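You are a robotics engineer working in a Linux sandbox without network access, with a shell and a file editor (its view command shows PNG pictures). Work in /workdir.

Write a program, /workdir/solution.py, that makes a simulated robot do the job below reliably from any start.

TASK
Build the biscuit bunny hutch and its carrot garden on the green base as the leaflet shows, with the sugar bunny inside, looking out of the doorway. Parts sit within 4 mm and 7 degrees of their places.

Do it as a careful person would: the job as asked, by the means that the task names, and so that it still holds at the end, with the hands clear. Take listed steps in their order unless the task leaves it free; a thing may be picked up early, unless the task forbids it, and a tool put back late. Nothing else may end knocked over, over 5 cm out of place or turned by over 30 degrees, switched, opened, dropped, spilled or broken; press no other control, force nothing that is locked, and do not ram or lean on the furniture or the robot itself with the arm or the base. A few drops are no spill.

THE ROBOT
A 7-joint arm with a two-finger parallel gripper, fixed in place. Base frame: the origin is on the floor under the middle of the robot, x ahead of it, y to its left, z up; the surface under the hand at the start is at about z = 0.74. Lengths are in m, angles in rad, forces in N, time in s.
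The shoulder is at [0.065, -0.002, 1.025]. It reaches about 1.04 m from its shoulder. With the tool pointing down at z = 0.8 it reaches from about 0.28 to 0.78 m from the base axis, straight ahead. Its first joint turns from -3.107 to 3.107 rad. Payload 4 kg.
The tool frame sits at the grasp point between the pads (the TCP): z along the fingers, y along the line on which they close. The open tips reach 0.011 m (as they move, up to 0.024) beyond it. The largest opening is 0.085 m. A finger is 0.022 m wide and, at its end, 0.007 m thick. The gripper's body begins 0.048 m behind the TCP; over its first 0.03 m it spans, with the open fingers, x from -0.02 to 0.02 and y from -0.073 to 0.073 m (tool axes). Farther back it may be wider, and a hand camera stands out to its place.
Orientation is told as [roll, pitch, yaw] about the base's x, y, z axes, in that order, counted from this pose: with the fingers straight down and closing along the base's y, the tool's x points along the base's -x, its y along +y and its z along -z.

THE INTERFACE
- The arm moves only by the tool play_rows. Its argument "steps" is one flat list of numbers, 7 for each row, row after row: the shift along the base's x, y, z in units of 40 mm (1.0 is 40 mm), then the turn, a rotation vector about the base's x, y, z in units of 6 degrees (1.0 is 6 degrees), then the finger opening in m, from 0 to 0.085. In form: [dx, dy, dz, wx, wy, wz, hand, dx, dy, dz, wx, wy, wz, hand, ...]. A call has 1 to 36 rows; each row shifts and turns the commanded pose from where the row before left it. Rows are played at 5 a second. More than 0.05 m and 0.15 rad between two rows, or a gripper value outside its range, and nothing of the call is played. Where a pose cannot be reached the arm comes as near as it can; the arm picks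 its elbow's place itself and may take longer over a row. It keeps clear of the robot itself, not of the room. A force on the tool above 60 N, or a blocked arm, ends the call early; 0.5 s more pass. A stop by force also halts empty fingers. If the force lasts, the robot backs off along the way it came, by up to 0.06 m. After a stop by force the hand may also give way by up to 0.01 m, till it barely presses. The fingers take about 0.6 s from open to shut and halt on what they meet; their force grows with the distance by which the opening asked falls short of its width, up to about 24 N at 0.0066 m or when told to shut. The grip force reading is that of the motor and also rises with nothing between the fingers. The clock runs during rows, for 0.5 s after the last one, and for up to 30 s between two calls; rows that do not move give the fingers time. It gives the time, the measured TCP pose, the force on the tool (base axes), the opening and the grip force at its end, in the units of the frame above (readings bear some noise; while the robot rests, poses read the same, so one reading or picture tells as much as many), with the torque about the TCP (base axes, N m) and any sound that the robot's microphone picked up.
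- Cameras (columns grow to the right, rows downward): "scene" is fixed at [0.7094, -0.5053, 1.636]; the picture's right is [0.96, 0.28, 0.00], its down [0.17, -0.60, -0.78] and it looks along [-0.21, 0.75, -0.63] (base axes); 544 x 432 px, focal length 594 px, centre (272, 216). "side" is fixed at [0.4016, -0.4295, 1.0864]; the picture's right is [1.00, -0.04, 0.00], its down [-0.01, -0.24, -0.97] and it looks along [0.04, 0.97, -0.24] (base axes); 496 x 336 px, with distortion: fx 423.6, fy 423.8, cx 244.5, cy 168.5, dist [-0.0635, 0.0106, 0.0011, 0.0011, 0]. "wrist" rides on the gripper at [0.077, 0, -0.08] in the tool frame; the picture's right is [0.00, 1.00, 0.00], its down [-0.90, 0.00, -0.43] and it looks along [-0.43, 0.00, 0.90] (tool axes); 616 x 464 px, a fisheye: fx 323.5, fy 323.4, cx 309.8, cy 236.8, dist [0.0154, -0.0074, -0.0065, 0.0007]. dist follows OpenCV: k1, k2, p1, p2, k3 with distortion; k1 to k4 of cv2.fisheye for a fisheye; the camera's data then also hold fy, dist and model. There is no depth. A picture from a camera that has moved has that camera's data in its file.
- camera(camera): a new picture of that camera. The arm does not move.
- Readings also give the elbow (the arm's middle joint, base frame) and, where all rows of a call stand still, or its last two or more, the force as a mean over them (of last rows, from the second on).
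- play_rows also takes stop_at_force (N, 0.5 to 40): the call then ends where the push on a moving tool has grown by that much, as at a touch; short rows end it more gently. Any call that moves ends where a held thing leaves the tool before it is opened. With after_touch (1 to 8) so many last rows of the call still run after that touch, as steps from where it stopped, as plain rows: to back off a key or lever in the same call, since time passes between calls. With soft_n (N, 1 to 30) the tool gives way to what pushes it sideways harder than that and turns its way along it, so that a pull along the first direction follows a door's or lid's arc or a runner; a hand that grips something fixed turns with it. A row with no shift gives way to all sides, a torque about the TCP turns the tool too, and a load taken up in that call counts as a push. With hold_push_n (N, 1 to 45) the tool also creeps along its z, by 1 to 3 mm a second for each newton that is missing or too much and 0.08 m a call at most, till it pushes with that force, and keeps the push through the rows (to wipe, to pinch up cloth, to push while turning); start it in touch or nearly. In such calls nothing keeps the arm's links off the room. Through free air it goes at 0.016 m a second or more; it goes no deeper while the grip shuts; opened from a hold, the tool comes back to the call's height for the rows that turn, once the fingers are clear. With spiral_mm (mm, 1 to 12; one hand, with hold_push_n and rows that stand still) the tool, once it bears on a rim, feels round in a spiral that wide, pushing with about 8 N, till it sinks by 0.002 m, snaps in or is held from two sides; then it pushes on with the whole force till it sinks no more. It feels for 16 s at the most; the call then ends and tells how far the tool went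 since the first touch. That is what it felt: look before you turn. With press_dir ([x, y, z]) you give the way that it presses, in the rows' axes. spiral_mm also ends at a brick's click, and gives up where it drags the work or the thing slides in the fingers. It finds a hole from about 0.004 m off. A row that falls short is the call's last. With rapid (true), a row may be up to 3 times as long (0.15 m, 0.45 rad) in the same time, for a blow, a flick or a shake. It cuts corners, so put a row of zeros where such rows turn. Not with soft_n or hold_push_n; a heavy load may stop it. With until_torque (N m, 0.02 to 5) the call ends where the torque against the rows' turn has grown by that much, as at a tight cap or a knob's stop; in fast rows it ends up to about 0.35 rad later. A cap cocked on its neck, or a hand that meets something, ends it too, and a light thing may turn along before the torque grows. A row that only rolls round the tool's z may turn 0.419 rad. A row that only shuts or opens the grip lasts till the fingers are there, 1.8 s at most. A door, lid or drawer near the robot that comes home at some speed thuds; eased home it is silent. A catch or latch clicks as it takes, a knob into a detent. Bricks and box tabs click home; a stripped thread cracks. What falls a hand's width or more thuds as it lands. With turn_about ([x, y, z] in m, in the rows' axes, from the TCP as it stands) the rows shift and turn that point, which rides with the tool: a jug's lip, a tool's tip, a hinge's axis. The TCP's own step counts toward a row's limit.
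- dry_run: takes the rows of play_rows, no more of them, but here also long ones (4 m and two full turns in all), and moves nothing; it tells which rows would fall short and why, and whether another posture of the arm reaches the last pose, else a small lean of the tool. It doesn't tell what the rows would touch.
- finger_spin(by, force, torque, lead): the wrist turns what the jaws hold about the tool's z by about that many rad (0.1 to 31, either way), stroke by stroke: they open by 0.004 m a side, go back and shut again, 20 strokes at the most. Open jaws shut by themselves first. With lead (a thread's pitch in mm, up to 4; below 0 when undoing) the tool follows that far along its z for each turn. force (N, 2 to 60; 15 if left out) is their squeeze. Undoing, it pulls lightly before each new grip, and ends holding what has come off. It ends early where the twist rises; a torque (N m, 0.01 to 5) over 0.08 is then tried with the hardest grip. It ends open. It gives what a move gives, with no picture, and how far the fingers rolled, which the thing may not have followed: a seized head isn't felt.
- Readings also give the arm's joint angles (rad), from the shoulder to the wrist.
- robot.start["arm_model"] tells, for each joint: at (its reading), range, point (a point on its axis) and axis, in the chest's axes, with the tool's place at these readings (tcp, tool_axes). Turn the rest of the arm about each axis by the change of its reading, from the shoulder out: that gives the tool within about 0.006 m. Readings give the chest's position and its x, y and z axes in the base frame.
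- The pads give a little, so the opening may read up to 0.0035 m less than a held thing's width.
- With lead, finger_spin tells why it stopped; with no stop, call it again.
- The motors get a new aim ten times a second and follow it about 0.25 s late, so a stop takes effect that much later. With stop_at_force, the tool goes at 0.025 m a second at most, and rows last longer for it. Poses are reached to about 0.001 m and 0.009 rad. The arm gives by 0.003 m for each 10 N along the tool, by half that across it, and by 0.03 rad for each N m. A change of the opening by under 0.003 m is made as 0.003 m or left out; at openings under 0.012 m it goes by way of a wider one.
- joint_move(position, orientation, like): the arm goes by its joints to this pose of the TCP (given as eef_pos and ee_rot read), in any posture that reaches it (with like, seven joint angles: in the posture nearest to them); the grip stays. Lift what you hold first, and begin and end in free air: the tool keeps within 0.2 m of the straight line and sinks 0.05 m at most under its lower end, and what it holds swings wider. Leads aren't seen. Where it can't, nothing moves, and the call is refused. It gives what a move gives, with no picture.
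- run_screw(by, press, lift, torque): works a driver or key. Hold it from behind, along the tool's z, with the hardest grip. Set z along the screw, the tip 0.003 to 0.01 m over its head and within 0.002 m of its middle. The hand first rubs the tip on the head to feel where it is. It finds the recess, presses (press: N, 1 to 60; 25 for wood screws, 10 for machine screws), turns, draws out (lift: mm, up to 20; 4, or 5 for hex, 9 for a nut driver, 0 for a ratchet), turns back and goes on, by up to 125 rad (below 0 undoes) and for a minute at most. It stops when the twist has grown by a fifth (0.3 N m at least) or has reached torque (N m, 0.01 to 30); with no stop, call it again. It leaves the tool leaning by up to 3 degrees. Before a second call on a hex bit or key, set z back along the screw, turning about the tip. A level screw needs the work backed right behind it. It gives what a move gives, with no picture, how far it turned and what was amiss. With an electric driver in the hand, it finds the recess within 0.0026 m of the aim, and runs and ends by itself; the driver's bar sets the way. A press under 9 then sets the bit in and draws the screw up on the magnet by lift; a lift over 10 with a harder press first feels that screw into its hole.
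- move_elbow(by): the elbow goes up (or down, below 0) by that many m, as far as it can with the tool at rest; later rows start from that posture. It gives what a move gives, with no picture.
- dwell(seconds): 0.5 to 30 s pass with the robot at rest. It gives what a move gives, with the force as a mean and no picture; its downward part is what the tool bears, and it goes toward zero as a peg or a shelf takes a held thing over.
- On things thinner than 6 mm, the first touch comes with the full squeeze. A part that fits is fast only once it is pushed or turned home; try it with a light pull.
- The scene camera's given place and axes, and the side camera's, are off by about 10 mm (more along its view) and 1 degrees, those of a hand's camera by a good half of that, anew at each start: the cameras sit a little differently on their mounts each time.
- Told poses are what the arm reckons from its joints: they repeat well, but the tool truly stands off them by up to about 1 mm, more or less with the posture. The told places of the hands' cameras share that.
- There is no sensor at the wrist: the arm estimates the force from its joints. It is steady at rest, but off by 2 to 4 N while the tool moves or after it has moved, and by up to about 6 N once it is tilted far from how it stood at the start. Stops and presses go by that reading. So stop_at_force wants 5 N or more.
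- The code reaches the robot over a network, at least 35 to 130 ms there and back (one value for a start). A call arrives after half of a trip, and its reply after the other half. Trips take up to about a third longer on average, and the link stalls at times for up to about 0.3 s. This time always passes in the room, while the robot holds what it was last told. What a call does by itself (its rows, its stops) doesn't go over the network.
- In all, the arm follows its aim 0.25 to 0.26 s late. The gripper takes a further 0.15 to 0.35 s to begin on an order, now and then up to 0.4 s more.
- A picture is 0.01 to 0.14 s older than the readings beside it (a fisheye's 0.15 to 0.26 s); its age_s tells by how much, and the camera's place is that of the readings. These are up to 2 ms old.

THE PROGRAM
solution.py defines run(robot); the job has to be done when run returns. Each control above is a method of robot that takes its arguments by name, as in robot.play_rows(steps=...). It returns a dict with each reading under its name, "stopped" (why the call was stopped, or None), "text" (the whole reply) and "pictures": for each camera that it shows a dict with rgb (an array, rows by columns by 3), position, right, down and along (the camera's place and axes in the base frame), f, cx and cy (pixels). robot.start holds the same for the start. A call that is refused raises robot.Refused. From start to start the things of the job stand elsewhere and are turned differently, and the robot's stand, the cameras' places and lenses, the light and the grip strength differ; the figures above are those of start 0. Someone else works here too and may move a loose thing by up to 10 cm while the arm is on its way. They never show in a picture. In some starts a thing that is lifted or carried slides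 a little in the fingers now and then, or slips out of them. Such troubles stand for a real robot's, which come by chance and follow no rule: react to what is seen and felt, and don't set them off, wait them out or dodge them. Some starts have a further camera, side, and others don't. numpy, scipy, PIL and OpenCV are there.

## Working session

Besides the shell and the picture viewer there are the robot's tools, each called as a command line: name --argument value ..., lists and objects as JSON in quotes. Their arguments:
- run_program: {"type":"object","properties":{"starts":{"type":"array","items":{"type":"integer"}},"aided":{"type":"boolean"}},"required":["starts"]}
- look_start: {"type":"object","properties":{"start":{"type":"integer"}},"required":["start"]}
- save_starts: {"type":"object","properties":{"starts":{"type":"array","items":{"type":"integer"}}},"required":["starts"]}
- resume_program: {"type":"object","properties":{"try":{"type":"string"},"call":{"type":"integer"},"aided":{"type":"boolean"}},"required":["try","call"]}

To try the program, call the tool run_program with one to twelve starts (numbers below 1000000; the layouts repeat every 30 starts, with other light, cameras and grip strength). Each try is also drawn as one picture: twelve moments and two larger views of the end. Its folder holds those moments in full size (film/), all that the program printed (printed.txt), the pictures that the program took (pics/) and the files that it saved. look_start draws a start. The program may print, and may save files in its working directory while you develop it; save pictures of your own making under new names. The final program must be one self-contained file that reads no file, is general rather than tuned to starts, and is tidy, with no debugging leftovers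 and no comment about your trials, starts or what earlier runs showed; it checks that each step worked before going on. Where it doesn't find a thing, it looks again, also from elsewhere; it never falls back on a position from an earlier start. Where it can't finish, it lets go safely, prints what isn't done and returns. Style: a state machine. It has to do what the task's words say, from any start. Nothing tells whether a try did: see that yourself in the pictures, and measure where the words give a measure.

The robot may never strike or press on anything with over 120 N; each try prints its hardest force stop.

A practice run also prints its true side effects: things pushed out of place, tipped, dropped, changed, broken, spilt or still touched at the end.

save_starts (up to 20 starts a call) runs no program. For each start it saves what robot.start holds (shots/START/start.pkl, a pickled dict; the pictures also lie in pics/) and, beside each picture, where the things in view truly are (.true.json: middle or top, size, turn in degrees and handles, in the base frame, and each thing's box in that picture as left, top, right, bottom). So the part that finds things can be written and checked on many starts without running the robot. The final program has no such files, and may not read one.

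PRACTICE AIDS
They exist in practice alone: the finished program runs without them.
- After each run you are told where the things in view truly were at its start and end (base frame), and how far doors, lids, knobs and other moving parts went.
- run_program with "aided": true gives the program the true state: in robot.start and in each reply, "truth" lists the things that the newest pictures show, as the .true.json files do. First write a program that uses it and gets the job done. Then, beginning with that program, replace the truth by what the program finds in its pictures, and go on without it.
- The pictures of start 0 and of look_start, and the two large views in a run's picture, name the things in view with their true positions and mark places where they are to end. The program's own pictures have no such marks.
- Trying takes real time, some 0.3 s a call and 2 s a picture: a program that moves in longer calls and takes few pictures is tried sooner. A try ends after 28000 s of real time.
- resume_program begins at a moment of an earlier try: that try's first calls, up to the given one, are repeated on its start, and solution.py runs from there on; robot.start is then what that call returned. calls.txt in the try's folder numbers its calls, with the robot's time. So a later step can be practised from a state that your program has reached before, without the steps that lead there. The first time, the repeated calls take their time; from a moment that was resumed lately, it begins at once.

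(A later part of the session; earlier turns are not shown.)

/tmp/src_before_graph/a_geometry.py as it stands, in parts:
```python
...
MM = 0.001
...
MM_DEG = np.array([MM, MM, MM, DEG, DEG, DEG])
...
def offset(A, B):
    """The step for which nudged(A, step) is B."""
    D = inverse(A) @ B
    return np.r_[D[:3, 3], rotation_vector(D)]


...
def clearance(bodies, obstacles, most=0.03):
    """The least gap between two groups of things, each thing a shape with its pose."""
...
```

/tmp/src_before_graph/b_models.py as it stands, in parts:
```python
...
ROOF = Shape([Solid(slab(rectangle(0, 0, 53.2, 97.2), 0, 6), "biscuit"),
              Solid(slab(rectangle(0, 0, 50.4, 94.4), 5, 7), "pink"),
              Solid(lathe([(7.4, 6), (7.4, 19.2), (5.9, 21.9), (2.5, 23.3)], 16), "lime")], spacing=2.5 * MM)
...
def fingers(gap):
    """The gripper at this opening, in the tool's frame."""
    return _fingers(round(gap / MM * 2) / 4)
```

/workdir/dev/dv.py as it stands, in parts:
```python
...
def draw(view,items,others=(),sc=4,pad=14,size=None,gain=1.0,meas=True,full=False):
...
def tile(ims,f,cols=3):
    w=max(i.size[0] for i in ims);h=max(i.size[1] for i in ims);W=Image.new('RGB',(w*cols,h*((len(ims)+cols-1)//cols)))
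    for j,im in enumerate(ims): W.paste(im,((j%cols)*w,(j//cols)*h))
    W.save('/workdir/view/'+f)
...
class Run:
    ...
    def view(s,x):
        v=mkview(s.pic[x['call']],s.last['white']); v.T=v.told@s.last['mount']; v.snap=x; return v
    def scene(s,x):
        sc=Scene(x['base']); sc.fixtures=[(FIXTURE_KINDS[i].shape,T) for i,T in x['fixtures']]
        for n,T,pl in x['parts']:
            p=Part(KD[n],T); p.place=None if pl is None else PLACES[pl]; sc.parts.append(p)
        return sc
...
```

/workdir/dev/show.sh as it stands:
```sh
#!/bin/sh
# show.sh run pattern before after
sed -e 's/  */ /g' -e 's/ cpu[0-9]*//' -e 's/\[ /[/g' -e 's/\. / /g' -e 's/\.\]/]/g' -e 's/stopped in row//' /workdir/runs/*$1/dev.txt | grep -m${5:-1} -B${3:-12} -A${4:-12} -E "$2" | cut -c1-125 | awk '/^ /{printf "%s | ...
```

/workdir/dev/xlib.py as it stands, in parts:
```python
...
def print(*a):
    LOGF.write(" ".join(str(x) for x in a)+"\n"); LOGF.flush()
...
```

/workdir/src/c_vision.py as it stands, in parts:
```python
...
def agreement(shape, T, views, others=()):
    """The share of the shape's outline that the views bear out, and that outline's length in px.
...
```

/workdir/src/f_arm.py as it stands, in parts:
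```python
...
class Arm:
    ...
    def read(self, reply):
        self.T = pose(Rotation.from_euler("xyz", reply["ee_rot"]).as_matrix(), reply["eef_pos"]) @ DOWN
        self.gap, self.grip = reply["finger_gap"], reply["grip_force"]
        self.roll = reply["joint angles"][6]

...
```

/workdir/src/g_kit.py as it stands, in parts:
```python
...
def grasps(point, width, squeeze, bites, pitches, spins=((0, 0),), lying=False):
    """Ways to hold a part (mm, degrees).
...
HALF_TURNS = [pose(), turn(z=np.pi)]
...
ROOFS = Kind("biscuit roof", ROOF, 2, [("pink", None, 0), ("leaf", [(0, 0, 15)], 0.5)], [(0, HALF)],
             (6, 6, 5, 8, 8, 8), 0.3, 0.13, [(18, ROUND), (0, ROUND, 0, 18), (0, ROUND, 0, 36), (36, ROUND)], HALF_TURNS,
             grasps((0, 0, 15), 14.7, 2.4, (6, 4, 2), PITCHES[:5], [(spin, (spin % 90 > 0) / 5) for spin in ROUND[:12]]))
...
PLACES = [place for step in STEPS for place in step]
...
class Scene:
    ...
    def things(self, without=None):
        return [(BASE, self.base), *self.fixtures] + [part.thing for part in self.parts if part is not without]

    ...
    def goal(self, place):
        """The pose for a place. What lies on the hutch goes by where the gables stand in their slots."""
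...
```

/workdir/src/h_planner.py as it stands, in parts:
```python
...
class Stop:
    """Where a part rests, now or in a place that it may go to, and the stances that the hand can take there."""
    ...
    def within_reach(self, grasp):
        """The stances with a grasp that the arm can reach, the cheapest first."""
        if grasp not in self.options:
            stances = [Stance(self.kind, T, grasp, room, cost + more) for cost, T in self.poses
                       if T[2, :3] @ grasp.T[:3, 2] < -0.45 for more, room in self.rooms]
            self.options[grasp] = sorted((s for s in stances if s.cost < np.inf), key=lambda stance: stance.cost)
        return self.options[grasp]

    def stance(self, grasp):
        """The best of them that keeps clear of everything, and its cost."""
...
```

run_program --starts '[121,123,144,136,142,0,2,7,9,20,21]' --aided true

```text
start 121: the program ran to its end; ended at 862 s after 485 calls; force stops 0; side effects: none; picture: runs/019_start121/film.png
truly, at the start (base frame, m): garden base middle [0.4, 0.583, 0.748], turned -45.0 degrees; window gable middle [0.227, 0.79, 0.792], turned -38.0 degrees; doorway gable middle [0.196, 0.751, 0.792], turned -38.0 degrees; biscuit wall middle [0.165, 0.712, 0.774], turned -38.0 degrees; biscuit wall middle [0.133, 0.672, 0.774], turned -38.0 degrees; sugar fence middle [0.603, 0.452, 0.763], turned -50.0 degrees; sugar fence middle [0.574, 0.427, 0.763], turned -50.0 degrees; sugar fence middle [0.545, 0.403, 0.763], turned -50.0 degrees; marzipan carrot middle [0.422, 0.269, 0.763], turned 128.0 degrees; marzipan carrot middle [0.384, 0.442, 0.768], turned 1.0 degrees; marzipan carrot middle [0.664, 0.353, 0.763], turned 166.0 degrees; marzipan carrot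 middle [0.611, 0.298, 0.763], turned 29.0 degrees; biscuit roof middle [0.188, 0.523, 0.757], turned -127.0 degrees; biscuit roof middle [0.283, 0.488, 0.757], turned -45.0 degrees; wafer roll middle [0.292, 0.369, 0.746], turned 59.0 degrees; sugar bunny middle [0.091, 0.625, 0.765], turned 118.0 degrees
truly, at the end (base frame, m): garden base middle [0.4, 0.583, 0.748], turned -45.0 degrees; window gable middle [0.385, 0.652, 0.792], turned -46.0 degrees; doorway gable middle [0.331, 0.6, 0.792], turned 134.0 degrees; biscuit wall middle [0.385, 0.598, 0.774], turned 45.0 degrees; biscuit wall middle [0.33, 0.653, 0.774], turned -135.0 degrees; sugar fence middle [0.478, 0.503, 0.763], turned -135.0 degrees; sugar fence middle [0.408, 0.503, 0.763], turned -45.0 degrees; sugar fence middle [0.479, 0.574, 0.763], turned 135.0 degrees; marzipan carrot middle [0.47, 0.54, 0.767], turned 127.0 degrees; marzipan carrot middle [0.414, 0.541, 0.767], turned -180.0 degrees; marzipan carrot middle [0.442, 0.513, 0.767], turned -149.0 degrees; marzipan carrot middle [0.441, 0.568, 0.767], turned -166.0 degrees; biscuit roof middle [0.336, 0.647, 0.835], turned -46.0 degrees; biscuit roof middle [0.379, 0.604, 0.835], turned 134.0 degrees; wafer roll middle [0.357, 0.625, 0.849], turned 134.0 degrees; sugar bunny middle [0.354, 0.622, 0.775], turned -47.0 degrees
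The hutch and its garden are built.

start 123: the program ran to its end; ended at 775 s after 439 calls; force stops 0; side effects: none; picture: runs/019_start123/film.png
truly, at the start (base frame, m): garden base middle [0.4, 0.513, 0.748], turned -45.0 degrees; window gable middle [0.241, 0.659, 0.792], turned -49.0 degrees; doorway gable middle [0.204, 0.626, 0.792], turned -49.0 degrees; biscuit wall middle [0.166, 0.593, 0.774], turned -49.0 degrees; biscuit wall middle [0.128, 0.56, 0.774], turned -49.0 degrees; sugar fence middle [0.59, 0.378, 0.763], turned -45.0 degrees; sugar fence middle [0.564, 0.351, 0.763], turned -45.0 degrees; sugar fence middle [0.537, 0.325, 0.763], turned -45.0 degrees; marzipan carrot middle [0.662, 0.251, 0.763], turned -100.0 degrees; marzipan carrot middle [0.678, 0.34, 0.763], turned 159.0 degrees; marzipan carrot middle [0.302, 0.286, 0.763], turned -171.0 degrees; marzipan carrot middle [0.521, 0.42, 0.763], turned 129.0 degrees; biscuit roof middle [0.227, 0.473, 0.757], turned -45.0 degrees; biscuit roof middle [0.324, 0.401, 0.757], turned 76.0 degrees; wafer roll middle [0.381, 0.257, 0.749], turned 32.0 degrees; sugar bunny middle [0.451, 0.175, 0.765], turned -24.0 degrees
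truly, at the end (base frame, m): garden base middle [0.4, 0.513, 0.748], turned -45.0 degrees; window gable middle [0.383, 0.582, 0.792], turned -45.0 degrees; doorway gable middle [0.331, 0.529, 0.792], turned -45.0 degrees; biscuit wall middle [0.384, 0.528, 0.774], turned -135.0 degrees; biscuit wall middle [0.329, 0.583, 0.774], turned -135.0 degrees; sugar fence middle [0.407, 0.434, 0.763], turned 135.0 degrees; sugar fence middle [0.479, 0.434, 0.763], turned -135.0 degrees; sugar fence middle [0.479, 0.504, 0.763], turned 135.0 degrees; marzipan carrot middle [0.415, 0.47, 0.767], turned 84.0 degrees; marzipan carrot middle [0.443, 0.442, 0.767], turned -156.0 degrees; marzipan carrot middle [0.47, 0.469, 0.767], turned -171.0 degrees; marzipan carrot middle [0.442, 0.498, 0.767], turned -87.0 degrees; biscuit roof middle [0.335, 0.576, 0.835], turned 135.0 degrees; biscuit roof middle [0.379, 0.534, 0.835], turned 135.0 degrees; wafer roll middle [0.357, 0.555, 0.849], turned 135.0 degrees; sugar bunny middle [0.354, 0.551, 0.775], turned -45.0 degrees
The hutch and its garden are built.

start 144: the program ran to its end; ended at 915 s after 440 calls; force stops 0; side effects: none; picture: runs/019_start144/film.png
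truly, at the start (base frame, m): garden base middle [0.423, 0.472, 0.748], turned -46.0 degrees; window gable middle [0.266, 0.67, 0.792], turned -54.0 degrees; doorway gable middle [0.225, 0.64, 0.792], turned -54.0 degrees; biscuit wall middle [0.184, 0.611, 0.774], turned -54.0 degrees; biscuit wall middle [0.144, 0.582, 0.774], turned -54.0 degrees; sugar fence middle [0.605, 0.344, 0.763], turned -45.0 degrees; sugar fence middle [0.578, 0.317, 0.763], turned -45.0 degrees; sugar fence middle [0.552, 0.29, 0.763], turned -45.0 degrees; marzipan carrot middle [0.453, 0.152, 0.763], turned 97.0 degrees; marzipan carrot middle [0.739, 0.411, 0.763], turned -140.0 degrees; marzipan carrot middle [0.57, 0.148, 0.763], turned -12.0 degrees; marzipan carrot middle [0.693, 0.327, 0.763], turned 71.0 degrees; biscuit roof middle [0.21, 0.413, 0.756], turned 34.0 degrees; biscuit roof middle [0.318, 0.382, 0.757], turned -45.0 degrees; wafer roll middle [0.376, 0.284, 0.751], turned 13.0 degrees; sugar bunny middle [0.634, 0.192, 0.765], turned 142.0 degrees
truly, at the end (base frame, m): garden base middle [0.423, 0.472, 0.748], turned -46.0 degrees; window gable middle [0.41, 0.541, 0.792], turned 134.0 degrees; doorway gable middle [0.356, 0.489, 0.792], turned 134.0 degrees; biscuit wall middle [0.409, 0.487, 0.774], turned -136.0 degrees; biscuit wall middle [0.354, 0.543, 0.774], turned 44.0 degrees; sugar fence middle [0.605, 0.344, 0.763], turned -45.0 degrees; sugar fence middle [0.578, 0.317, 0.763], turned -45.0 degrees; sugar fence middle [0.552, 0.29, 0.763], turned -45.0 degrees; marzipan carrot middle [0.453, 0.152, 0.763], turned 97.0 degrees; marzipan carrot middle [0.739, 0.411, 0.763], turned -140.0 degrees; marzipan carrot middle [0.57, 0.148, 0.763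], turned -12.0 degrees; marzipan carrot middle [0.693, 0.327, 0.763], turned 71.0 degrees; biscuit roof middle [0.361, 0.536, 0.835], turned -46.0 degrees; biscuit roof middle [0.403, 0.492, 0.835], turned -46.0 degrees; wafer roll middle [0.376, 0.284, 0.752], turned 13.0 degrees; sugar bunny middle [0.378, 0.512, 0.775], turned -45.0 degrees
Giving up: there is no biscuit wall to be had.
Not in place: a side wall, the wafer roll, a carrot, a carrot, a carrot, a carrot, a fence, a fence, a fence

start 136: the program ran to its end; ended at 769 s after 440 calls; force stops 0; side effects: none; picture: runs/019_start136/film.png
truly, at the start (base frame, m): garden base middle [0.542, 0.514, 0.748], turned -46.0 degrees; window gable middle [0.327, 0.704, 0.792], turned -22.0 degrees; doorway gable middle [0.308, 0.658, 0.792], turned -22.0 degrees; biscuit wall middle [0.289, 0.612, 0.774], turned -22.0 degrees; biscuit wall middle [0.27, 0.565, 0.774], turned -22.0 degrees; sugar fence middle [0.717, 0.378, 0.763], turned -45.0 degrees; sugar fence middle [0.69, 0.351, 0.763], turned -45.0 degrees; sugar fence middle [0.663, 0.324, 0.763], turned -45.0 degrees; marzipan carrot middle [0.561, 0.201, 0.763], turned 159.0 degrees; marzipan carrot middle [0.732, 0.158, 0.763], turned -81.0 degrees; marzipan carrot middle [0.802, 0.371, 0.763], turned 39.0 degrees; marzipan carrot middle [0.77, 0.273, 0.763], turned -78.0 degrees; biscuit roof middle [0.363, 0.489, 0.757], turned -44.0 degrees; biscuit roof middle [0.424, 0.43, 0.757], turned -44.0 degrees; wafer roll middle [0.346, 0.397, 0.746], turned -131.0 degrees; sugar bunny middle [0.46, 0.279, 0.765], turned -178.0 degrees
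truly, at the end (base frame, m): garden base middle [0.543, 0.514, 0.748], turned -46.0 degrees; window gable middle [0.528, 0.582, 0.792], turned 134.0 degrees; doorway gable middle [0.475, 0.531, 0.792], turned -46.0 degrees; biscuit wall middle [0.528, 0.529, 0.774], turned -136.0 degrees; biscuit wall middle [0.475, 0.585, 0.774], turned -136.0 degrees; sugar fence middle [0.623, 0.503, 0.763], turned 134.0 degrees; sugar fence middle [0.549, 0.435, 0.763], turned 134.0 degrees; sugar fence middle [0.621, 0.433, 0.763], turned -136.0 degrees; marzipan carrot middle [0.584, 0.498, 0.767], turned -52.0 degrees; marzipan carrot middle [0.557, 0.472, 0.767], turned 69.0 degrees; marzipan carrot middle [0.584, 0.442, 0.767], turned 55.0 degrees; marzipan carrot middle [0.612, 0.469, 0.767], turned -108.0 degrees; biscuit roof middle [0.523, 0.535, 0.835], turned -46.0 degrees; biscuit roof middle [0.48, 0.579, 0.835], turned -46.0 degrees; wafer roll middle [0.5, 0.556, 0.849], turned -46.0 degrees; sugar bunny middle [0.499, 0.555, 0.775], turned -45.0 degrees
The hutch and its garden are built.

start 142: the program ran to its end; ended at 1032 s after 518 calls; force stops 0; side effects: none; picture: runs/019_start142/film.png
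truly, at the start (base frame, m): garden base middle [0.433, 0.477, 0.748], turned -48.0 degrees; window gable middle [0.284, 0.636, 0.792], turned -65.0 degrees; doorway gable middle [0.239, 0.615, 0.792], turned -65.0 degrees; biscuit wall middle [0.194, 0.593, 0.774], turned -65.0 degrees; biscuit wall middle [0.149, 0.572, 0.774], turned -65.0 degrees; sugar fence middle [0.607, 0.325, 0.763], turned -43.0 degrees; sugar fence middle [0.581, 0.297, 0.763], turned -43.0 degrees; sugar fence middle [0.555, 0.269, 0.763], turned -43.0 degrees; marzipan carrot middle [0.601, 0.16, 0.763], turned -155.0 degrees; marzipan carrot middle [0.758, 0.423, 0.763], turned -172.0 degrees; marzipan carrot middle [0.414, 0.192, 0.763], turned -24.0 degrees; marzipan carrot middle [0.691, 0.208, 0.763], turned 99.0 degrees; biscuit roof middle [0.258, 0.442, 0.757], turned -45.0 degrees; biscuit roof middle [0.318, 0.382, 0.757], turned -45.0 degrees; wafer roll middle [0.366, 0.334, 0.751], turned -45.0 degrees; sugar bunny middle [0.389, 0.242, 0.77], turned -175.0 degrees
truly, at the end (base frame, m): garden base middle [0.433, 0.477, 0.748], turned -48.0 degrees; window gable middle [0.42, 0.546, 0.792], turned 132.0 degrees; doorway gable middle [0.365, 0.496, 0.792], turned -48.0 degrees; biscuit wall middle [0.419, 0.493, 0.774], turned -138.0 degrees; biscuit wall middle [0.365, 0.55, 0.774], turned -138.0 degrees; sugar fence middle [0.607, 0.325, 0.763], turned -43.0 degrees; sugar fence middle [0.581, 0.297, 0.763], turned -43.0 degrees; sugar fence middle [0.555, 0.269, 0.763], turned -43.0 degrees; marzipan carrot middle [0.416, 0.38, 0.747], turned -144.0 degrees; marzipan carrot middle [0.5, 0.43, 0.767], turned -51.0 degrees; marzipan carrot middle [0.473, 0.46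, 0.767], turned 126.0 degrees; marzipan carrot middle [0.445, 0.435, 0.767], turned -119.0 degrees; biscuit roof middle [0.413, 0.499, 0.835], turned -48.0 degrees; biscuit roof middle [0.373, 0.545, 0.835], turned -48.0 degrees; wafer roll middle [0.392, 0.52, 0.849], turned -48.0 degrees; sugar bunny middle [0.389, 0.519, 0.775], turned -47.0 degrees
Giving up: the biscuit wall is not where it was.
Not in place: a side wall, a carrot, a fence, a fence, a fence

start 0: the program ran to its end; ended at 1111 s after 572 calls; force stops 0; side effects: none; picture: runs/019_start0/film.png
truly, at the start (base frame, m): garden base middle [0.47, 0.513, 0.748], turned -45.0 degrees; window gable middle [0.318, 0.679, 0.792], turned -41.0 degrees; doorway gable middle [0.285, 0.641, 0.792], turned -41.0 degrees; biscuit wall middle [0.252, 0.603, 0.774], turned -41.0 degrees; biscuit wall middle [0.219, 0.566, 0.774], turned -41.0 degrees; sugar fence middle [0.661, 0.378, 0.763], turned -45.0 degrees; sugar fence middle [0.634, 0.351, 0.763], turned -45.0 degrees; sugar fence middle [0.607, 0.325, 0.763], turned -45.0 degrees; marzipan carrot middle [0.563, 0.385, 0.763], turned -120.0 degrees; marzipan carrot middle [0.768, 0.367, 0.763], turned -140.0 degrees; marzipan carrot middle [0.426, 0.372, 0.768], turned 110.0 degrees; marzipan carrot middle [0.607, 0.193, 0.763], turned -137.0 degrees; biscuit roof middle [0.31, 0.483, 0.757], turned 139.0 degrees; biscuit roof middle [0.361, 0.416, 0.757], turned -43.0 degrees; wafer roll middle [0.519, 0.197, 0.746], turned -123.0 degrees; sugar bunny middle [0.507, 0.313, 0.761], turned 49.0 degrees
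truly, at the end (base frame, m): garden base middle [0.47, 0.513, 0.748], turned -45.0 degrees; window gable middle [0.455, 0.581, 0.792], turned -45.0 degrees; doorway gable middle [0.402, 0.529, 0.792], turned -45.0 degrees; biscuit wall middle [0.455, 0.527, 0.774], turned -135.0 degrees; biscuit wall middle [0.4, 0.582, 0.774], turned -135.0 degrees; sugar fence middle [0.479, 0.432, 0.763], turned 135.0 degrees; sugar fence middle [0.55, 0.503, 0.763], turned 135.0 degrees; sugar fence middle [0.55, 0.434, 0.763], turned -135.0 degrees; marzipan carrot middle [0.513, 0.497, 0.767], turned 45.0 degrees; marzipan carrot middle [0.514, 0.442, 0.767], turned -155.0 degrees; marzipan carrot middle [0.485, 0.47, 0.767], turned -70.0 degrees; marzipan carrot middle [0.54, 0.469, 0.767], turned -137.0 degrees; biscuit roof middle [0.449, 0.533, 0.835], turned -46.0 degrees; biscuit roof middle [0.407, 0.576, 0.835], turned 134.0 degrees; wafer roll middle [0.428, 0.554, 0.849], turned 134.0 degrees; sugar bunny middle [0.424, 0.551, 0.775], turned -44.0 degrees
The hutch and its garden are built.

start 2: the program ran to its end; ended at 937 s after 518 calls; force stops 0; side effects: none; picture: runs/019_start2/film.png
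truly, at the start (base frame, m): garden base middle [0.47, 0.513, 0.748], turned -45.0 degrees; window gable middle [0.328, 0.689, 0.792], turned -53.0 degrees; doorway gable middle [0.288, 0.659, 0.792], turned -53.0 degrees; biscuit wall middle [0.248, 0.628, 0.774], turned -53.0 degrees; biscuit wall middle [0.209, 0.598, 0.774], turned -53.0 degrees; sugar fence middle [0.684, 0.375, 0.763], turned -48.0 degrees; sugar fence middle [0.655, 0.349, 0.763], turned -48.0 degrees; sugar fence middle [0.627, 0.324, 0.763], turned -48.0 degrees; marzipan carrot middle [0.474, 0.354, 0.768], turned 148.0 degrees; marzipan carrot middle [0.622, 0.237, 0.763], turned 48.0 degrees; marzipan carrot middle [0.479, 0.294, 0.763], turned 150.0 degrees; marzipan carrot middle [0.756, 0.34, 0.747], turned -150.0 degrees; biscuit roof middle [0.293, 0.477, 0.757], turned -45.0 degrees; biscuit roof middle [0.354, 0.417, 0.757], turned -45.0 degrees; wafer roll middle [0.502, 0.201, 0.746], turned 93.0 degrees; sugar bunny middle [0.407, 0.296, 0.77], turned -33.0 degrees
truly, at the end (base frame, m): garden base middle [0.469, 0.51, 0.748], turned -45.0 degrees; window gable middle [0.452, 0.578, 0.792], turned -45.0 degrees; doorway gable middle [0.401, 0.526, 0.792], turned 135.0 degrees; biscuit wall middle [0.453, 0.524, 0.774], turned 45.0 degrees; biscuit wall middle [0.398, 0.579, 0.774], turned -135.0 degrees; sugar fence middle [0.477, 0.43, 0.763], turned 135.0 degrees; sugar fence middle [0.548, 0.43, 0.763], turned -135.0 degrees; sugar fence middle [0.548, 0.5, 0.763], turned 135.0 degrees; marzipan carrot middle [0.54, 0.466, 0.767], turned 147.0 degrees; marzipan carrot middle [0.511, 0.439, 0.767], turned 94.0 degrees; marzipan carrot middle [0.484, 0.467, 0.767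], turned -30.0 degrees; marzipan carrot middle [0.511, 0.495, 0.767], turned -160.0 degrees; biscuit roof middle [0.404, 0.572, 0.835], turned -45.0 degrees; biscuit roof middle [0.449, 0.531, 0.835], turned 135.0 degrees; wafer roll middle [0.426, 0.551, 0.849], turned 135.0 degrees; sugar bunny middle [0.423, 0.547, 0.775], turned -43.0 degrees
The hutch and its garden are built.

start 7: the program ran to its end; ended at 988 s after 557 calls; force stops 0; side effects: none; picture: runs/019_start7/film.png
truly, at the start (base frame, m): garden base middle [0.416, 0.494, 0.748], turned -46.0 degrees; window gable middle [0.251, 0.668, 0.792], turned -52.0 degrees; doorway gable middle [0.212, 0.637, 0.792], turned -52.0 degrees; biscuit wall middle [0.172, 0.606, 0.774], turned -52.0 degrees; biscuit wall middle [0.133, 0.575, 0.774], turned -52.0 degrees; sugar fence middle [0.623, 0.316, 0.763], turned -46.0 degrees; sugar fence middle [0.595, 0.29, 0.763], turned -46.0 degrees; sugar fence middle [0.568, 0.264, 0.763], turned -46.0 degrees; marzipan carrot middle [0.648, 0.197, 0.763], turned 17.0 degrees; marzipan carrot middle [0.692, 0.202, 0.763], turned -115.0 degrees; marzipan carrot middle [0.619, 0.164, 0.763], turned 73.0 degrees; marzipan carrot middle [0.512, 0.297, 0.763], turned 176.0 degrees; biscuit roof middle [0.249, 0.433, 0.757], turned -44.0 degrees; biscuit roof middle [0.31, 0.374, 0.757], turned -44.0 degrees; wafer roll middle [0.355, 0.311, 0.751], turned -43.0 degrees; sugar bunny middle [0.472, 0.266, 0.758], turned -107.0 degrees
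truly, at the end (base frame, m): garden base middle [0.416, 0.493, 0.748], turned -46.0 degrees; window gable middle [0.401, 0.561, 0.792], turned 134.0 degrees; doorway gable middle [0.348, 0.51, 0.792], turned 134.0 degrees; biscuit wall middle [0.401, 0.508, 0.774], turned 44.0 degrees; biscuit wall middle [0.347, 0.564, 0.774], turned -136.0 degrees; sugar fence middle [0.421, 0.414, 0.763], turned 134.0 degrees; sugar fence middle [0.493, 0.411, 0.763], turned -136.0 degrees; sugar fence middle [0.495, 0.482, 0.763], turned 134.0 degrees; marzipan carrot middle [0.485, 0.448, 0.767], turned 17.0 degrees; marzipan carrot middle [0.458, 0.422, 0.767], turned -72.0 degrees; marzipan carrot middle [0.429, 0.45, 0.767], turned 133.0 degrees; marzipan carrot middle [0.457, 0.476, 0.767], turned -18.0 degrees; biscuit roof middle [0.353, 0.558, 0.835], turned -46.0 degrees; biscuit roof middle [0.396, 0.514, 0.835], turned -46.0 degrees; wafer roll middle [0.374, 0.535, 0.849], turned -46.0 degrees; pastry board middle [0.321, 0.363, 0.742], turned -44.0 degrees
The hutch and its garden are built.

start 9: the program ran to its end; ended at 874 s after 483 calls; force stops 0; side effects: none; picture: runs/019_start9/film.png
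truly, at the start (base frame, m): garden base middle [0.434, 0.554, 0.748], turned -45.0 degrees; window gable middle [0.278, 0.728, 0.792], turned -55.0 degrees; doorway gable middle [0.238, 0.699, 0.792], turned -55.0 degrees; biscuit wall middle [0.197, 0.67, 0.774], turned -55.0 degrees; biscuit wall middle [0.156, 0.641, 0.774], turned -55.0 degrees; sugar fence middle [0.615, 0.406, 0.763], turned -50.0 degrees; sugar fence middle [0.586, 0.381, 0.763], turned -50.0 degrees; sugar fence middle [0.557, 0.357, 0.763], turned -50.0 degrees; marzipan carrot middle [0.432, 0.443, 0.755], turned -46.0 degrees; marzipan carrot middle [0.46, 0.231, 0.763], turned 9.0 degrees; marzipan carrot middle [0.606, 0.266, 0.763], turned 123.0 degrees; marzipan carrot middle [0.734, 0.493, 0.763], turned 122.0 degrees; biscuit roof middle [0.257, 0.54, 0.757], turned -54.0 degrees; biscuit roof middle [0.297, 0.424, 0.757], turned 102.0 degrees; wafer roll middle [0.395, 0.285, 0.746], turned 77.0 degrees; sugar bunny middle [0.436, 0.383, 0.77], turned -24.0 degrees
truly, at the end (base frame, m): garden base middle [0.434, 0.554, 0.748], turned -45.0 degrees; window gable middle [0.418, 0.623, 0.792], turned -45.0 degrees; doorway gable middle [0.365, 0.57, 0.792], turned 135.0 degrees; biscuit wall middle [0.42, 0.568, 0.774], turned -135.0 degrees; biscuit wall middle [0.364, 0.623, 0.774], turned 45.0 degrees; sugar fence middle [0.513, 0.474, 0.763], turned 45.0 degrees; sugar fence middle [0.443, 0.474, 0.763], turned -45.0 degrees; sugar fence middle [0.514, 0.545, 0.763], turned -45.0 degrees; marzipan carrot middle [0.476, 0.539, 0.767], turned 30.0 degrees; marzipan carrot middle [0.449, 0.511, 0.767], turned -171.0 degrees; marzipan carrot middle [0.504, 0.511, 0.767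], turned 122.0 degrees; marzipan carrot middle [0.477, 0.483, 0.767], turned 78.0 degrees; biscuit roof middle [0.413, 0.575, 0.835], turned 135.0 degrees; biscuit roof middle [0.369, 0.617, 0.835], turned 135.0 degrees; wafer roll middle [0.39, 0.595, 0.849], turned 135.0 degrees; sugar bunny middle [0.389, 0.593, 0.775], turned -44.0 degrees
The hutch and its garden are built.

start 20: the program ran to its end; ended at 763 s after 426 calls; force stops 0; side effects: none; picture: runs/019_start20/film.png
truly, at the start (base frame, m): garden base middle [0.695, 0.18, 0.748], turned -90.0 degrees; window gable middle [0.671, 0.486, 0.792], turned -57.0 degrees; doorway gable middle [0.629, 0.459, 0.792], turned -57.0 degrees; biscuit wall middle [0.587, 0.432, 0.774], turned -57.0 degrees; biscuit wall middle [0.544, 0.406, 0.774], turned -57.0 degrees; sugar fence middle [0.741, -0.046, 0.763], turned -95.0 degrees; sugar fence middle [0.703, -0.042, 0.763], turned -95.0 degrees; sugar fence middle [0.666, -0.039, 0.763], turned -95.0 degrees; marzipan carrot middle [0.643, -0.172, 0.763], turned 94.0 degrees; marzipan carrot middle [0.464, 0.206, 0.763], turned -133.0 degrees; marzipan carrot middle [0.476, -0.067, 0.763], turned 85.0 degrees; marzipan carrot middle [0.52, -0.151, 0.763], turned 15.0 degrees; biscuit roof middle [0.545, 0.288, 0.757], turned -89.0 degrees; biscuit roof middle [0.547, 0.203, 0.757], turned -89.0 degrees; wafer roll middle [0.513, 0.132, 0.751], turned -66.0 degrees; sugar bunny middle [0.589, 0.131, 0.77], turned 148.0 degrees
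truly, at the end (base frame, m): garden base middle [0.695, 0.18, 0.748], turned -90.0 degrees; window gable middle [0.733, 0.24, 0.792], turned -90.0 degrees; doorway gable middle [0.658, 0.239, 0.792], turned 90.0 degrees; biscuit wall middle [0.696, 0.201, 0.774], turned 180.0 degrees; biscuit wall middle [0.694, 0.278, 0.774], turned -180.0 degrees; sugar fence middle [0.745, 0.118, 0.763], turned -90.0 degrees; sugar fence middle [0.694, 0.068, 0.763], turned 0.0 degrees; sugar fence middle [0.645, 0.118, 0.763], turned -90.0 degrees; marzipan carrot middle [0.675, 0.101, 0.767], turned 140.0 degrees; marzipan carrot middle [0.713, 0.14, 0.767], turned 32.0 degrees; marzipan carrot middle [0.676, 0.14, 0.767], turned -95.0 degrees; marzipan carrot middle [0.714, 0.099, 0.767], turned 15.0 degrees; biscuit roof middle [0.695, 0.27, 0.835], turned -90.0 degrees; biscuit roof middle [0.695, 0.209, 0.835], turned -90.0 degrees; wafer roll middle [0.694, 0.24, 0.849], turned -90.0 degrees; sugar bunny middle [0.691, 0.24, 0.775], turned -90.0 degrees
The hutch and its garden are built.

start 21: the program ran to its end; ended at 745 s after 428 calls; force stops 0; side effects: none; picture: runs/019_start21/film.png
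truly, at the start (base frame, m): garden base middle [0.444, 0.464, 0.748], turned -49.0 degrees; window gable middle [0.308, 0.662, 0.792], turned -47.0 degrees; doorway gable middle [0.271, 0.628, 0.792], turned -47.0 degrees; biscuit wall middle [0.234, 0.594, 0.774], turned -47.0 degrees; biscuit wall middle [0.198, 0.561, 0.774], turned -47.0 degrees; sugar fence middle [0.626, 0.343, 0.763], turned -45.0 degrees; sugar fence middle [0.599, 0.316, 0.763], turned -45.0 degrees; sugar fence middle [0.572, 0.289, 0.763], turned -45.0 degrees; marzipan carrot middle [0.398, 0.246, 0.768], turned -61.0 degrees; marzipan carrot middle [0.74, 0.288, 0.763], turned -176.0 degrees; marzipan carrot middle [0.484, 0.14, 0.763], turned -131.0 degrees; marzipan carrot middle [0.477, 0.29, 0.755], turned 52.0 degrees; biscuit roof middle [0.256, 0.43, 0.757], turned -44.0 degrees; biscuit roof middle [0.318, 0.372, 0.757], turned -44.0 degrees; wafer roll middle [0.162, 0.471, 0.746], turned -170.0 degrees; sugar bunny middle [0.453, 0.164, 0.765], turned -32.0 degrees
truly, at the end (base frame, m): garden base middle [0.444, 0.464, 0.748], turned -49.0 degrees; window gable middle [0.433, 0.534, 0.792], turned -49.0 degrees; doorway gable middle [0.377, 0.485, 0.792], turned -49.0 degrees; biscuit wall middle [0.43, 0.479, 0.774], turned -139.0 degrees; biscuit wall middle [0.379, 0.539, 0.774], turned -139.0 degrees; sugar fence middle [0.523, 0.449, 0.763], turned 131.0 degrees; sugar fence middle [0.446, 0.385, 0.763], turned 131.0 degrees; sugar fence middle [0.518, 0.38, 0.763], turned -139.0 degrees; marzipan carrot middle [0.455, 0.421, 0.767], turned 119.0 degrees; marzipan carrot middle [0.481, 0.391, 0.767], turned 80.0 degrees; marzipan carrot middle [0.511, 0.415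, 0.767], turned -130.0 degrees; marzipan carrot middle [0.485, 0.447, 0.767], turned -143.0 degrees; biscuit roof middle [0.425, 0.487, 0.835], turned -48.0 degrees; biscuit roof middle [0.384, 0.532, 0.835], turned -48.0 degrees; wafer roll middle [0.404, 0.509, 0.849], turned 132.0 degrees; sugar bunny middle [0.401, 0.506, 0.775], turned -50.0 degrees
The hutch and its garden are built.
```

```bash
cd /workdir; for r in runs/019*; do echo "== ${r#*start} reseats $(grep -c '^reseat' $r/dev.txt) inspects $(grep -c '^inspect' $r/dev.txt)"; grep SETBACK $r/dev.txt | uniq -c | cut -c5-100; done; dev/show.sh 019_start144 SETBACK 30 14
```

```text
== 0 reseats 1 inspects 0
  1    SETBACK the sugar bunny is not yet in its place
  1    SETBACK the wafer roll cannot be taken
  1    SETBACK there is no wafer roll to be had
  1    SETBACK the wafer roll cannot be taken
  1    SETBACK there is no wafer roll to be had
  1    SETBACK the wafer roll has moved
== 121 reseats 2 inspects 0
  1    SETBACK the biscuit roof is not where it was
== 123 reseats 0 inspects 1
== 136 reseats 0 inspects 0
== 142 reseats 0 inspects 2
  1    SETBACK stopped in row 23: the held thing left the tool; the commanded pose is now the me
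  1    SETBACK the marzipan carrot cannot be taken
  1    SETBACK there is no marzipan carrot to be had
  1    SETBACK the marzipan carrot cannot be taken
  1    SETBACK there is no marzipan carrot to be had
  1    SETBACK the marzipan carrot cannot be taken
  1    SETBACK there is no marzipan carrot to be had
  1    SETBACK a side wall is off its place
  1    SETBACK the biscuit wall is not where it was
== 144 reseats 1 inspects 1
  1    SETBACK the wafer roll cannot be taken
  1    SETBACK there is no wafer roll to be had
  1    SETBACK a side wall is off its place
  6    SETBACK there is no biscuit wall to be had
== 2 reseats 0 inspects 0
  1    SETBACK the fingers have no room
  1    SETBACK the wafer roll cannot be taken
  1    SETBACK there is no wafer roll to be had
  1    SETBACK the marzipan carrot is not yet in its place
== 20 reseats 0 inspects 0
== 21 reseats 0 inspects 0
== 7 reseats 0 inspects 0
  1    SETBACK the fingers have no room
  1    SETBACK the sugar bunny is not yet in its place
  1    SETBACK the fingers have no room
  1    SETBACK the biscuit wall is not yet in its place
  1    SETBACK stopped in row 9: the held thing left the tool; the commanded pose is now the mea
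== 9 reseats 0 inspects 0
  1    SETBACK the wafer roll cannot be taken
  1    SETBACK there is no wafer roll to be had

carry_over [196] t367: held err [0 1 1] y-1 t32/32 | base 0.76 1022 [0 -0.4 0 0 0 0 ] |
put [198] t372: put False [0.5 0.1 -0.6] |
release [202] t377:
check [205] t382: fit t roof 0.29 0.26 [-1.3 0.6 -0.5 -0.2 5.2 0 ] err [0 -1 0] y-1 t37/32  | off a roof [0.9 -0.4 -0.3 5.3] |
choose [209] t388:
locate biscuit roof [209] t388: fit t roof 0.24 0.24 [-0.1 -2.2 -0.7 1.9 1.2 -0.4] err [-2 -2 -1] y-0 t1/0  |
approach [211] t392: plan 0.0+0.6 to a roof slant 1/32 lean 0.0/0.0 open 28 roll 1.4/2.0 | fit t roof 0.22 0.22 [-0.2 3 1.7 -1.2 0.7 0.1] err [1 0 1] y-0 t1/0  |
pick [214] t399: gap 14.9 grip 5.6 |
carry_over [223] t411: held err [0 0 1] y-0 t32/31 | base 0.46 54 [0.2 0.3 0 0 0 0 ] |
put [225] t414: put False [-0.1 0.5 -0.4] |
release [229] t419:
check [232] t424: fit t roof 0.28 0.25 [-0.2 0 0.4 0 0.5 0.2] err [0 -1 1] y-0 t33/32  | off a roof [0.5 -0.3 0.4 0.6] |
choose [236] t432:
locate wafer roll [236] t432: fit r roll 0.53 0.59 [0.2 0.6 -0.2 0.2 -0.2 0 ] err [0 0 0] y-1 t90/0  |
approach [244] t455: SETBACK the wafer roll cannot be taken |
choose [244] t455: SETBACK there is no wafer roll to be had |
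survey [244] t455: base 0.77 13099 [-0.1 0 0.1 0 0 -0.1] | stock fix 11112 able: able: wall: ence:1,1,1 roof: roll:0 rrot:2,2,2,1 unny: door [0.42, 0.92] | fit gable 0.28 0.30 [0.1 -0.2 -0.6 -0.1 0.5 0.3] err [0 -1 1] y-0 t0/0  | off the doorway gable [0.8 0.7 0.8 0.4] | fit gable 0.27 0.32 [0 -0.7 0.2 -0.9 0.3 -0.5] err [0 -1 1] y-1 t0/0  | off the window gable [1 1.2 1 0.7] | fit t wall 0.45 0.35 [-0.1 0.8 0.2 1 0.4 -0.9] err [0 -1 1] y-1 t0/0  | off a side wall [0.1 0.5 0.7 0.9] | fit t wall 0.29 0.27 [-0.8 -1.5 0.1 -8.7 -3.5 -0.5] err [4 0 0] y-1 t10/0  | off a side wall [2 2.6 0.2 10.2] | fit t roof 0.34 0.39 [0.9 -0.3 -0.3 0 -3.1 0.2] err [0 -1 0] y-0 t34/32  |
```

```bash
cd /workdir && cat > /tmp/t.py <<'EOF'
exec(open('/workdir/dev/dv.py').read())
_note=lambda *a:None; _r=lambda v:v
for run in ('019_start144','019_start0','019_start2','019_start9'):
    R=Run(run)
    for i,x in enumerate(R.snaps):
        if x['what']=='state' and x['state']=='approach' and x['parts'][x['part']][0]=='wafer roll':
            sc=R.scene(x); p=sc.parts[x['part']]; pl=PLACES[x['place']]
            a,b=Stop(sc,p),Stop(sc,p,pl)
            print(run,x['call'],'start',[round(a.stance(g)[1],1) for g in p.kind.grasps],'goal',[round(b.stance(g)[1],1) for g in p.kind.grasps])
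            for q in sc.parts:
                if q.kind is ROOFS: print('   roof',min((offset(sc.goal(q.place)@tw,q.T)/MM_DEG for tw in HALF_TURNS),key=lambda v:abs(v[5])).round(1))
            g=p.kind.grasps[0]; s=b.within_reach(g)[0]
            print('   gaps',[(round(clearance([(fingers(w),s.held)],[q.thing],.01)/MM,1)) for q in sc.parts if q.kind is ROOFS for w in (g.width,s.opening)])
EOF
python /tmp/t.py 2>&1 | sed 's/np.float64//g'; grep -n "def put_stance" -A22 /tmp/src_before_graph/h_planner.py
```

```text
019_start144 244 start [0.0, 0.0, (0.2), (0.2), 0.1, 0.1, (1.2), (1.2), (0.5), (0.5)] goal [inf, inf, inf, inf, inf, inf, inf, inf, inf, inf]
   roof [-1.3  0.6 -0.5 -0.2  5.2 -0. ]
   roof [-0.2 -0.   0.4  0.   0.5  0.2]
   gaps [(-0.7), (1.5), (0.6), (2.5)]
019_start0 264 start [0.0, 0.0, (0.2), (0.2), 0.1, 0.1, (1.9), (1.9), (0.6), (0.6)] goal [inf, inf, inf, inf, inf, inf, inf, inf, inf, inf]
   roof [ 0.   0.3  0.9 -0.3  0.1  0.3]
   roof [-1.9  0.7  0.1  0.6  5.3  0.4]
   gaps [(0.4), (2.1), (-0.8), (0.8)]
019_start0 298 start [0.0, 0.0, (0.2), (0.2), 0.1, 0.1, (1.0), (1.0), (0.5), (0.5)] goal [inf, inf, inf, inf, inf, inf, inf, inf, inf, inf]
   roof [-0.1  0.  -0.1  0.2  0.5 -0. ]
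   roof [-1.2  0.2 -0.4 -0.8  4.  -0.4]
   gaps [(1.1), (3.3), (-0.4), (1.7)]
019_start0 327 start [0.0, 0.0, 0.1, 0.1, 0.1, 0.1, (0.7), (0.7), (0.4), (0.4)] goal [inf, (2.1), inf, inf, inf, inf, inf, inf, inf, inf]
   roof [-0.3 -0.2 -0.   0.2  0.6  0.1]
   roof [-0.9  0.  -0.6 -0.5  2.1 -0.3]
   gaps [(1.2), (3.3), (0.4), (2.7)]
019_start0 360 start [0.0, 0.0, 0.1, 0.1, 0.1, 0.1, (0.7), (0.7), (0.4), (0.4)] goal [(2.3), (1.1), inf, inf, inf, inf, inf, inf, inf, inf]
   roof [-0.1 -0.  -0.   0.3  0.4 -0.2]
   roof [ 0.   0.1 -0.3 -0.3 -0.4  0.1]
   gaps [(1.0), (3.2), (1.2), (3.5)]
019_start2 243 start [0.0, 0.0, (0.2), (0.2), 0.1, 0.1, (1.0), (1.3), (0.5), (0.8)] goal [inf, inf, inf, inf, inf, inf, inf, inf, inf, inf]
   roof [-0.4  1.   0.4  0.7  0.1  0.5]
   roof [-1.9  1.  -0.5 -0.   5.3  0.4]
   gaps [(0.5), (2.5), (-0.5), (1.5)]
019_start2 272 start [0.0, 0.0, 0.1, 0.1, 0.1, 0.1, (0.5), (0.8), (0.3), (0.6)] goal [inf, (1.4), inf, inf, inf, inf, inf, inf, inf, inf]
   roof [ 0.1  1.6 -0.2 -0.1 -0.4  0.2]
   roof [-0.5  0.7 -1.3 -1.1  4.1 -0.3]
   gaps [(1.2), (3.4), (0.6), (2.5)]
019_start9 239 start [0.0, 0.0, (0.2), (0.2), 0.1, 0.1, (1.2), (1.3), (0.5), (0.5)] goal [inf, inf, inf, inf, inf, inf, inf, inf, inf, inf]
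   roof [-1.6  0.4  0.  -0.2  3.9 -0. ]
   roof [-0.7  1.5  0.8  0.8 -0.2  0.4]
   gaps [(-0.5), (1.5), (0.2), (2.2)]
019_start9 268 start [0.0, 0.0, (0.1), (0.1), 0.1, 0.1, (0.8), (0.8), (0.4), (0.4)] goal [inf, (1.8), inf, inf, inf, inf, inf, inf, inf, inf]
   roof [-0.6  0.7 -0.4  0.2  2.2 -0.2]
   roof [-0.2  0.6 -0.1  0.1  0.1 -0.2]
   gaps [(0.5), (2.5), (0.9), (3.1)]
90:def put_stance(scene, part, place, grasp, limit=np.inf):
91-    """Where the fingers need the room, a round part is let go a little high. The bunny may be
92-    set down looking the wrong way, to be turned with a second grasp."""
93-    kind, goal = part.kind, scene.goal(place)
94-    drops = (0, 2, 4) if kind in (BUNNIES, CARROTS) else (0,)
95-    turns = [(0, twin) for twin in kind.grip.twins] + [(4, spin) for spin in ALL_TURNS[1:] if kind is BUNNIES]
96-    stances = [Stance(kind, raised(goal, drop * MM) @ twin, grasp, cost + drop / 5) for drop in drops for cost, twin in turns]
97-    return best_stance(stances, [kind.grip.width + RELEASE_ROOM], scene.obstacles(part), limit)
98-
99-
100-def plan_transfer(scene, part, place, limit=np.inf):
101-    """The cost and the stances of the best way to pick up a part and put it in a place; None if there is none."""
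102-    best = None
103-    hand = fingers(part.kind.grip.width + RELEASE_ROOM)
104-    for cost, grasp in sorted(part.kind.grip.grasps(), key=lambda entry: entry[0]):
105-        if cost < limit and clearance([(hand, grasp)], [(part.kind.shape, pose())], 2 * MM) > 1.2 * MM:
106-            pick = pick_stance(scene, part, grasp, limit - cost)
107-            put = pick and put_stance(scene, part, place, grasp, limit - cost - pick.total)
108-            if put:
109-                limit = cost + pick.total + put.total
110-                best = limit, pick, put
111-    return best
112-
```

```bash
cd /workdir && cat > /tmp/t.py <<'EOF'
exec(open('/workdir/dev/dv.py').read())
R=Run('019_start144'); ims=[]
xs=[x for x in R.views if x['state'] in('check','locate','approach') and x['parts'][x['part']][0]=='biscuit roof']
for x in xs[2:8]:
    sc=R.scene(x); p=sc.parts[x['part']]; v=R.view(x)
    T=p.T
    print(x['state'],x['call'],agreement(ROOF,T,[v],sc.things(p)))
    ims.append(draw(v,[(ROOF,T)],sc.things(p),size=520))
tile(ims,'roof_a.png',3)
EOF
python /tmp/t.py
```

```text
locate 184 (np.float64(0.4303400530192538), np.float64(1188.0775647917542))
approach 187 (np.float64(0.31896453539915615), np.float64(1080.4569180353458))
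check 206 (np.float64(0.2977598090432905), np.float64(1089.3806127283747))
check 209 (np.float64(0.26974218459262167), np.float64(1042.4820394185035))
locate 211 (np.float64(0.2247281134126784), np.float64(1059.571138851228))
approach 214 (np.float64(0.12508242244007042), np.float64(1206.6711663323845))
```

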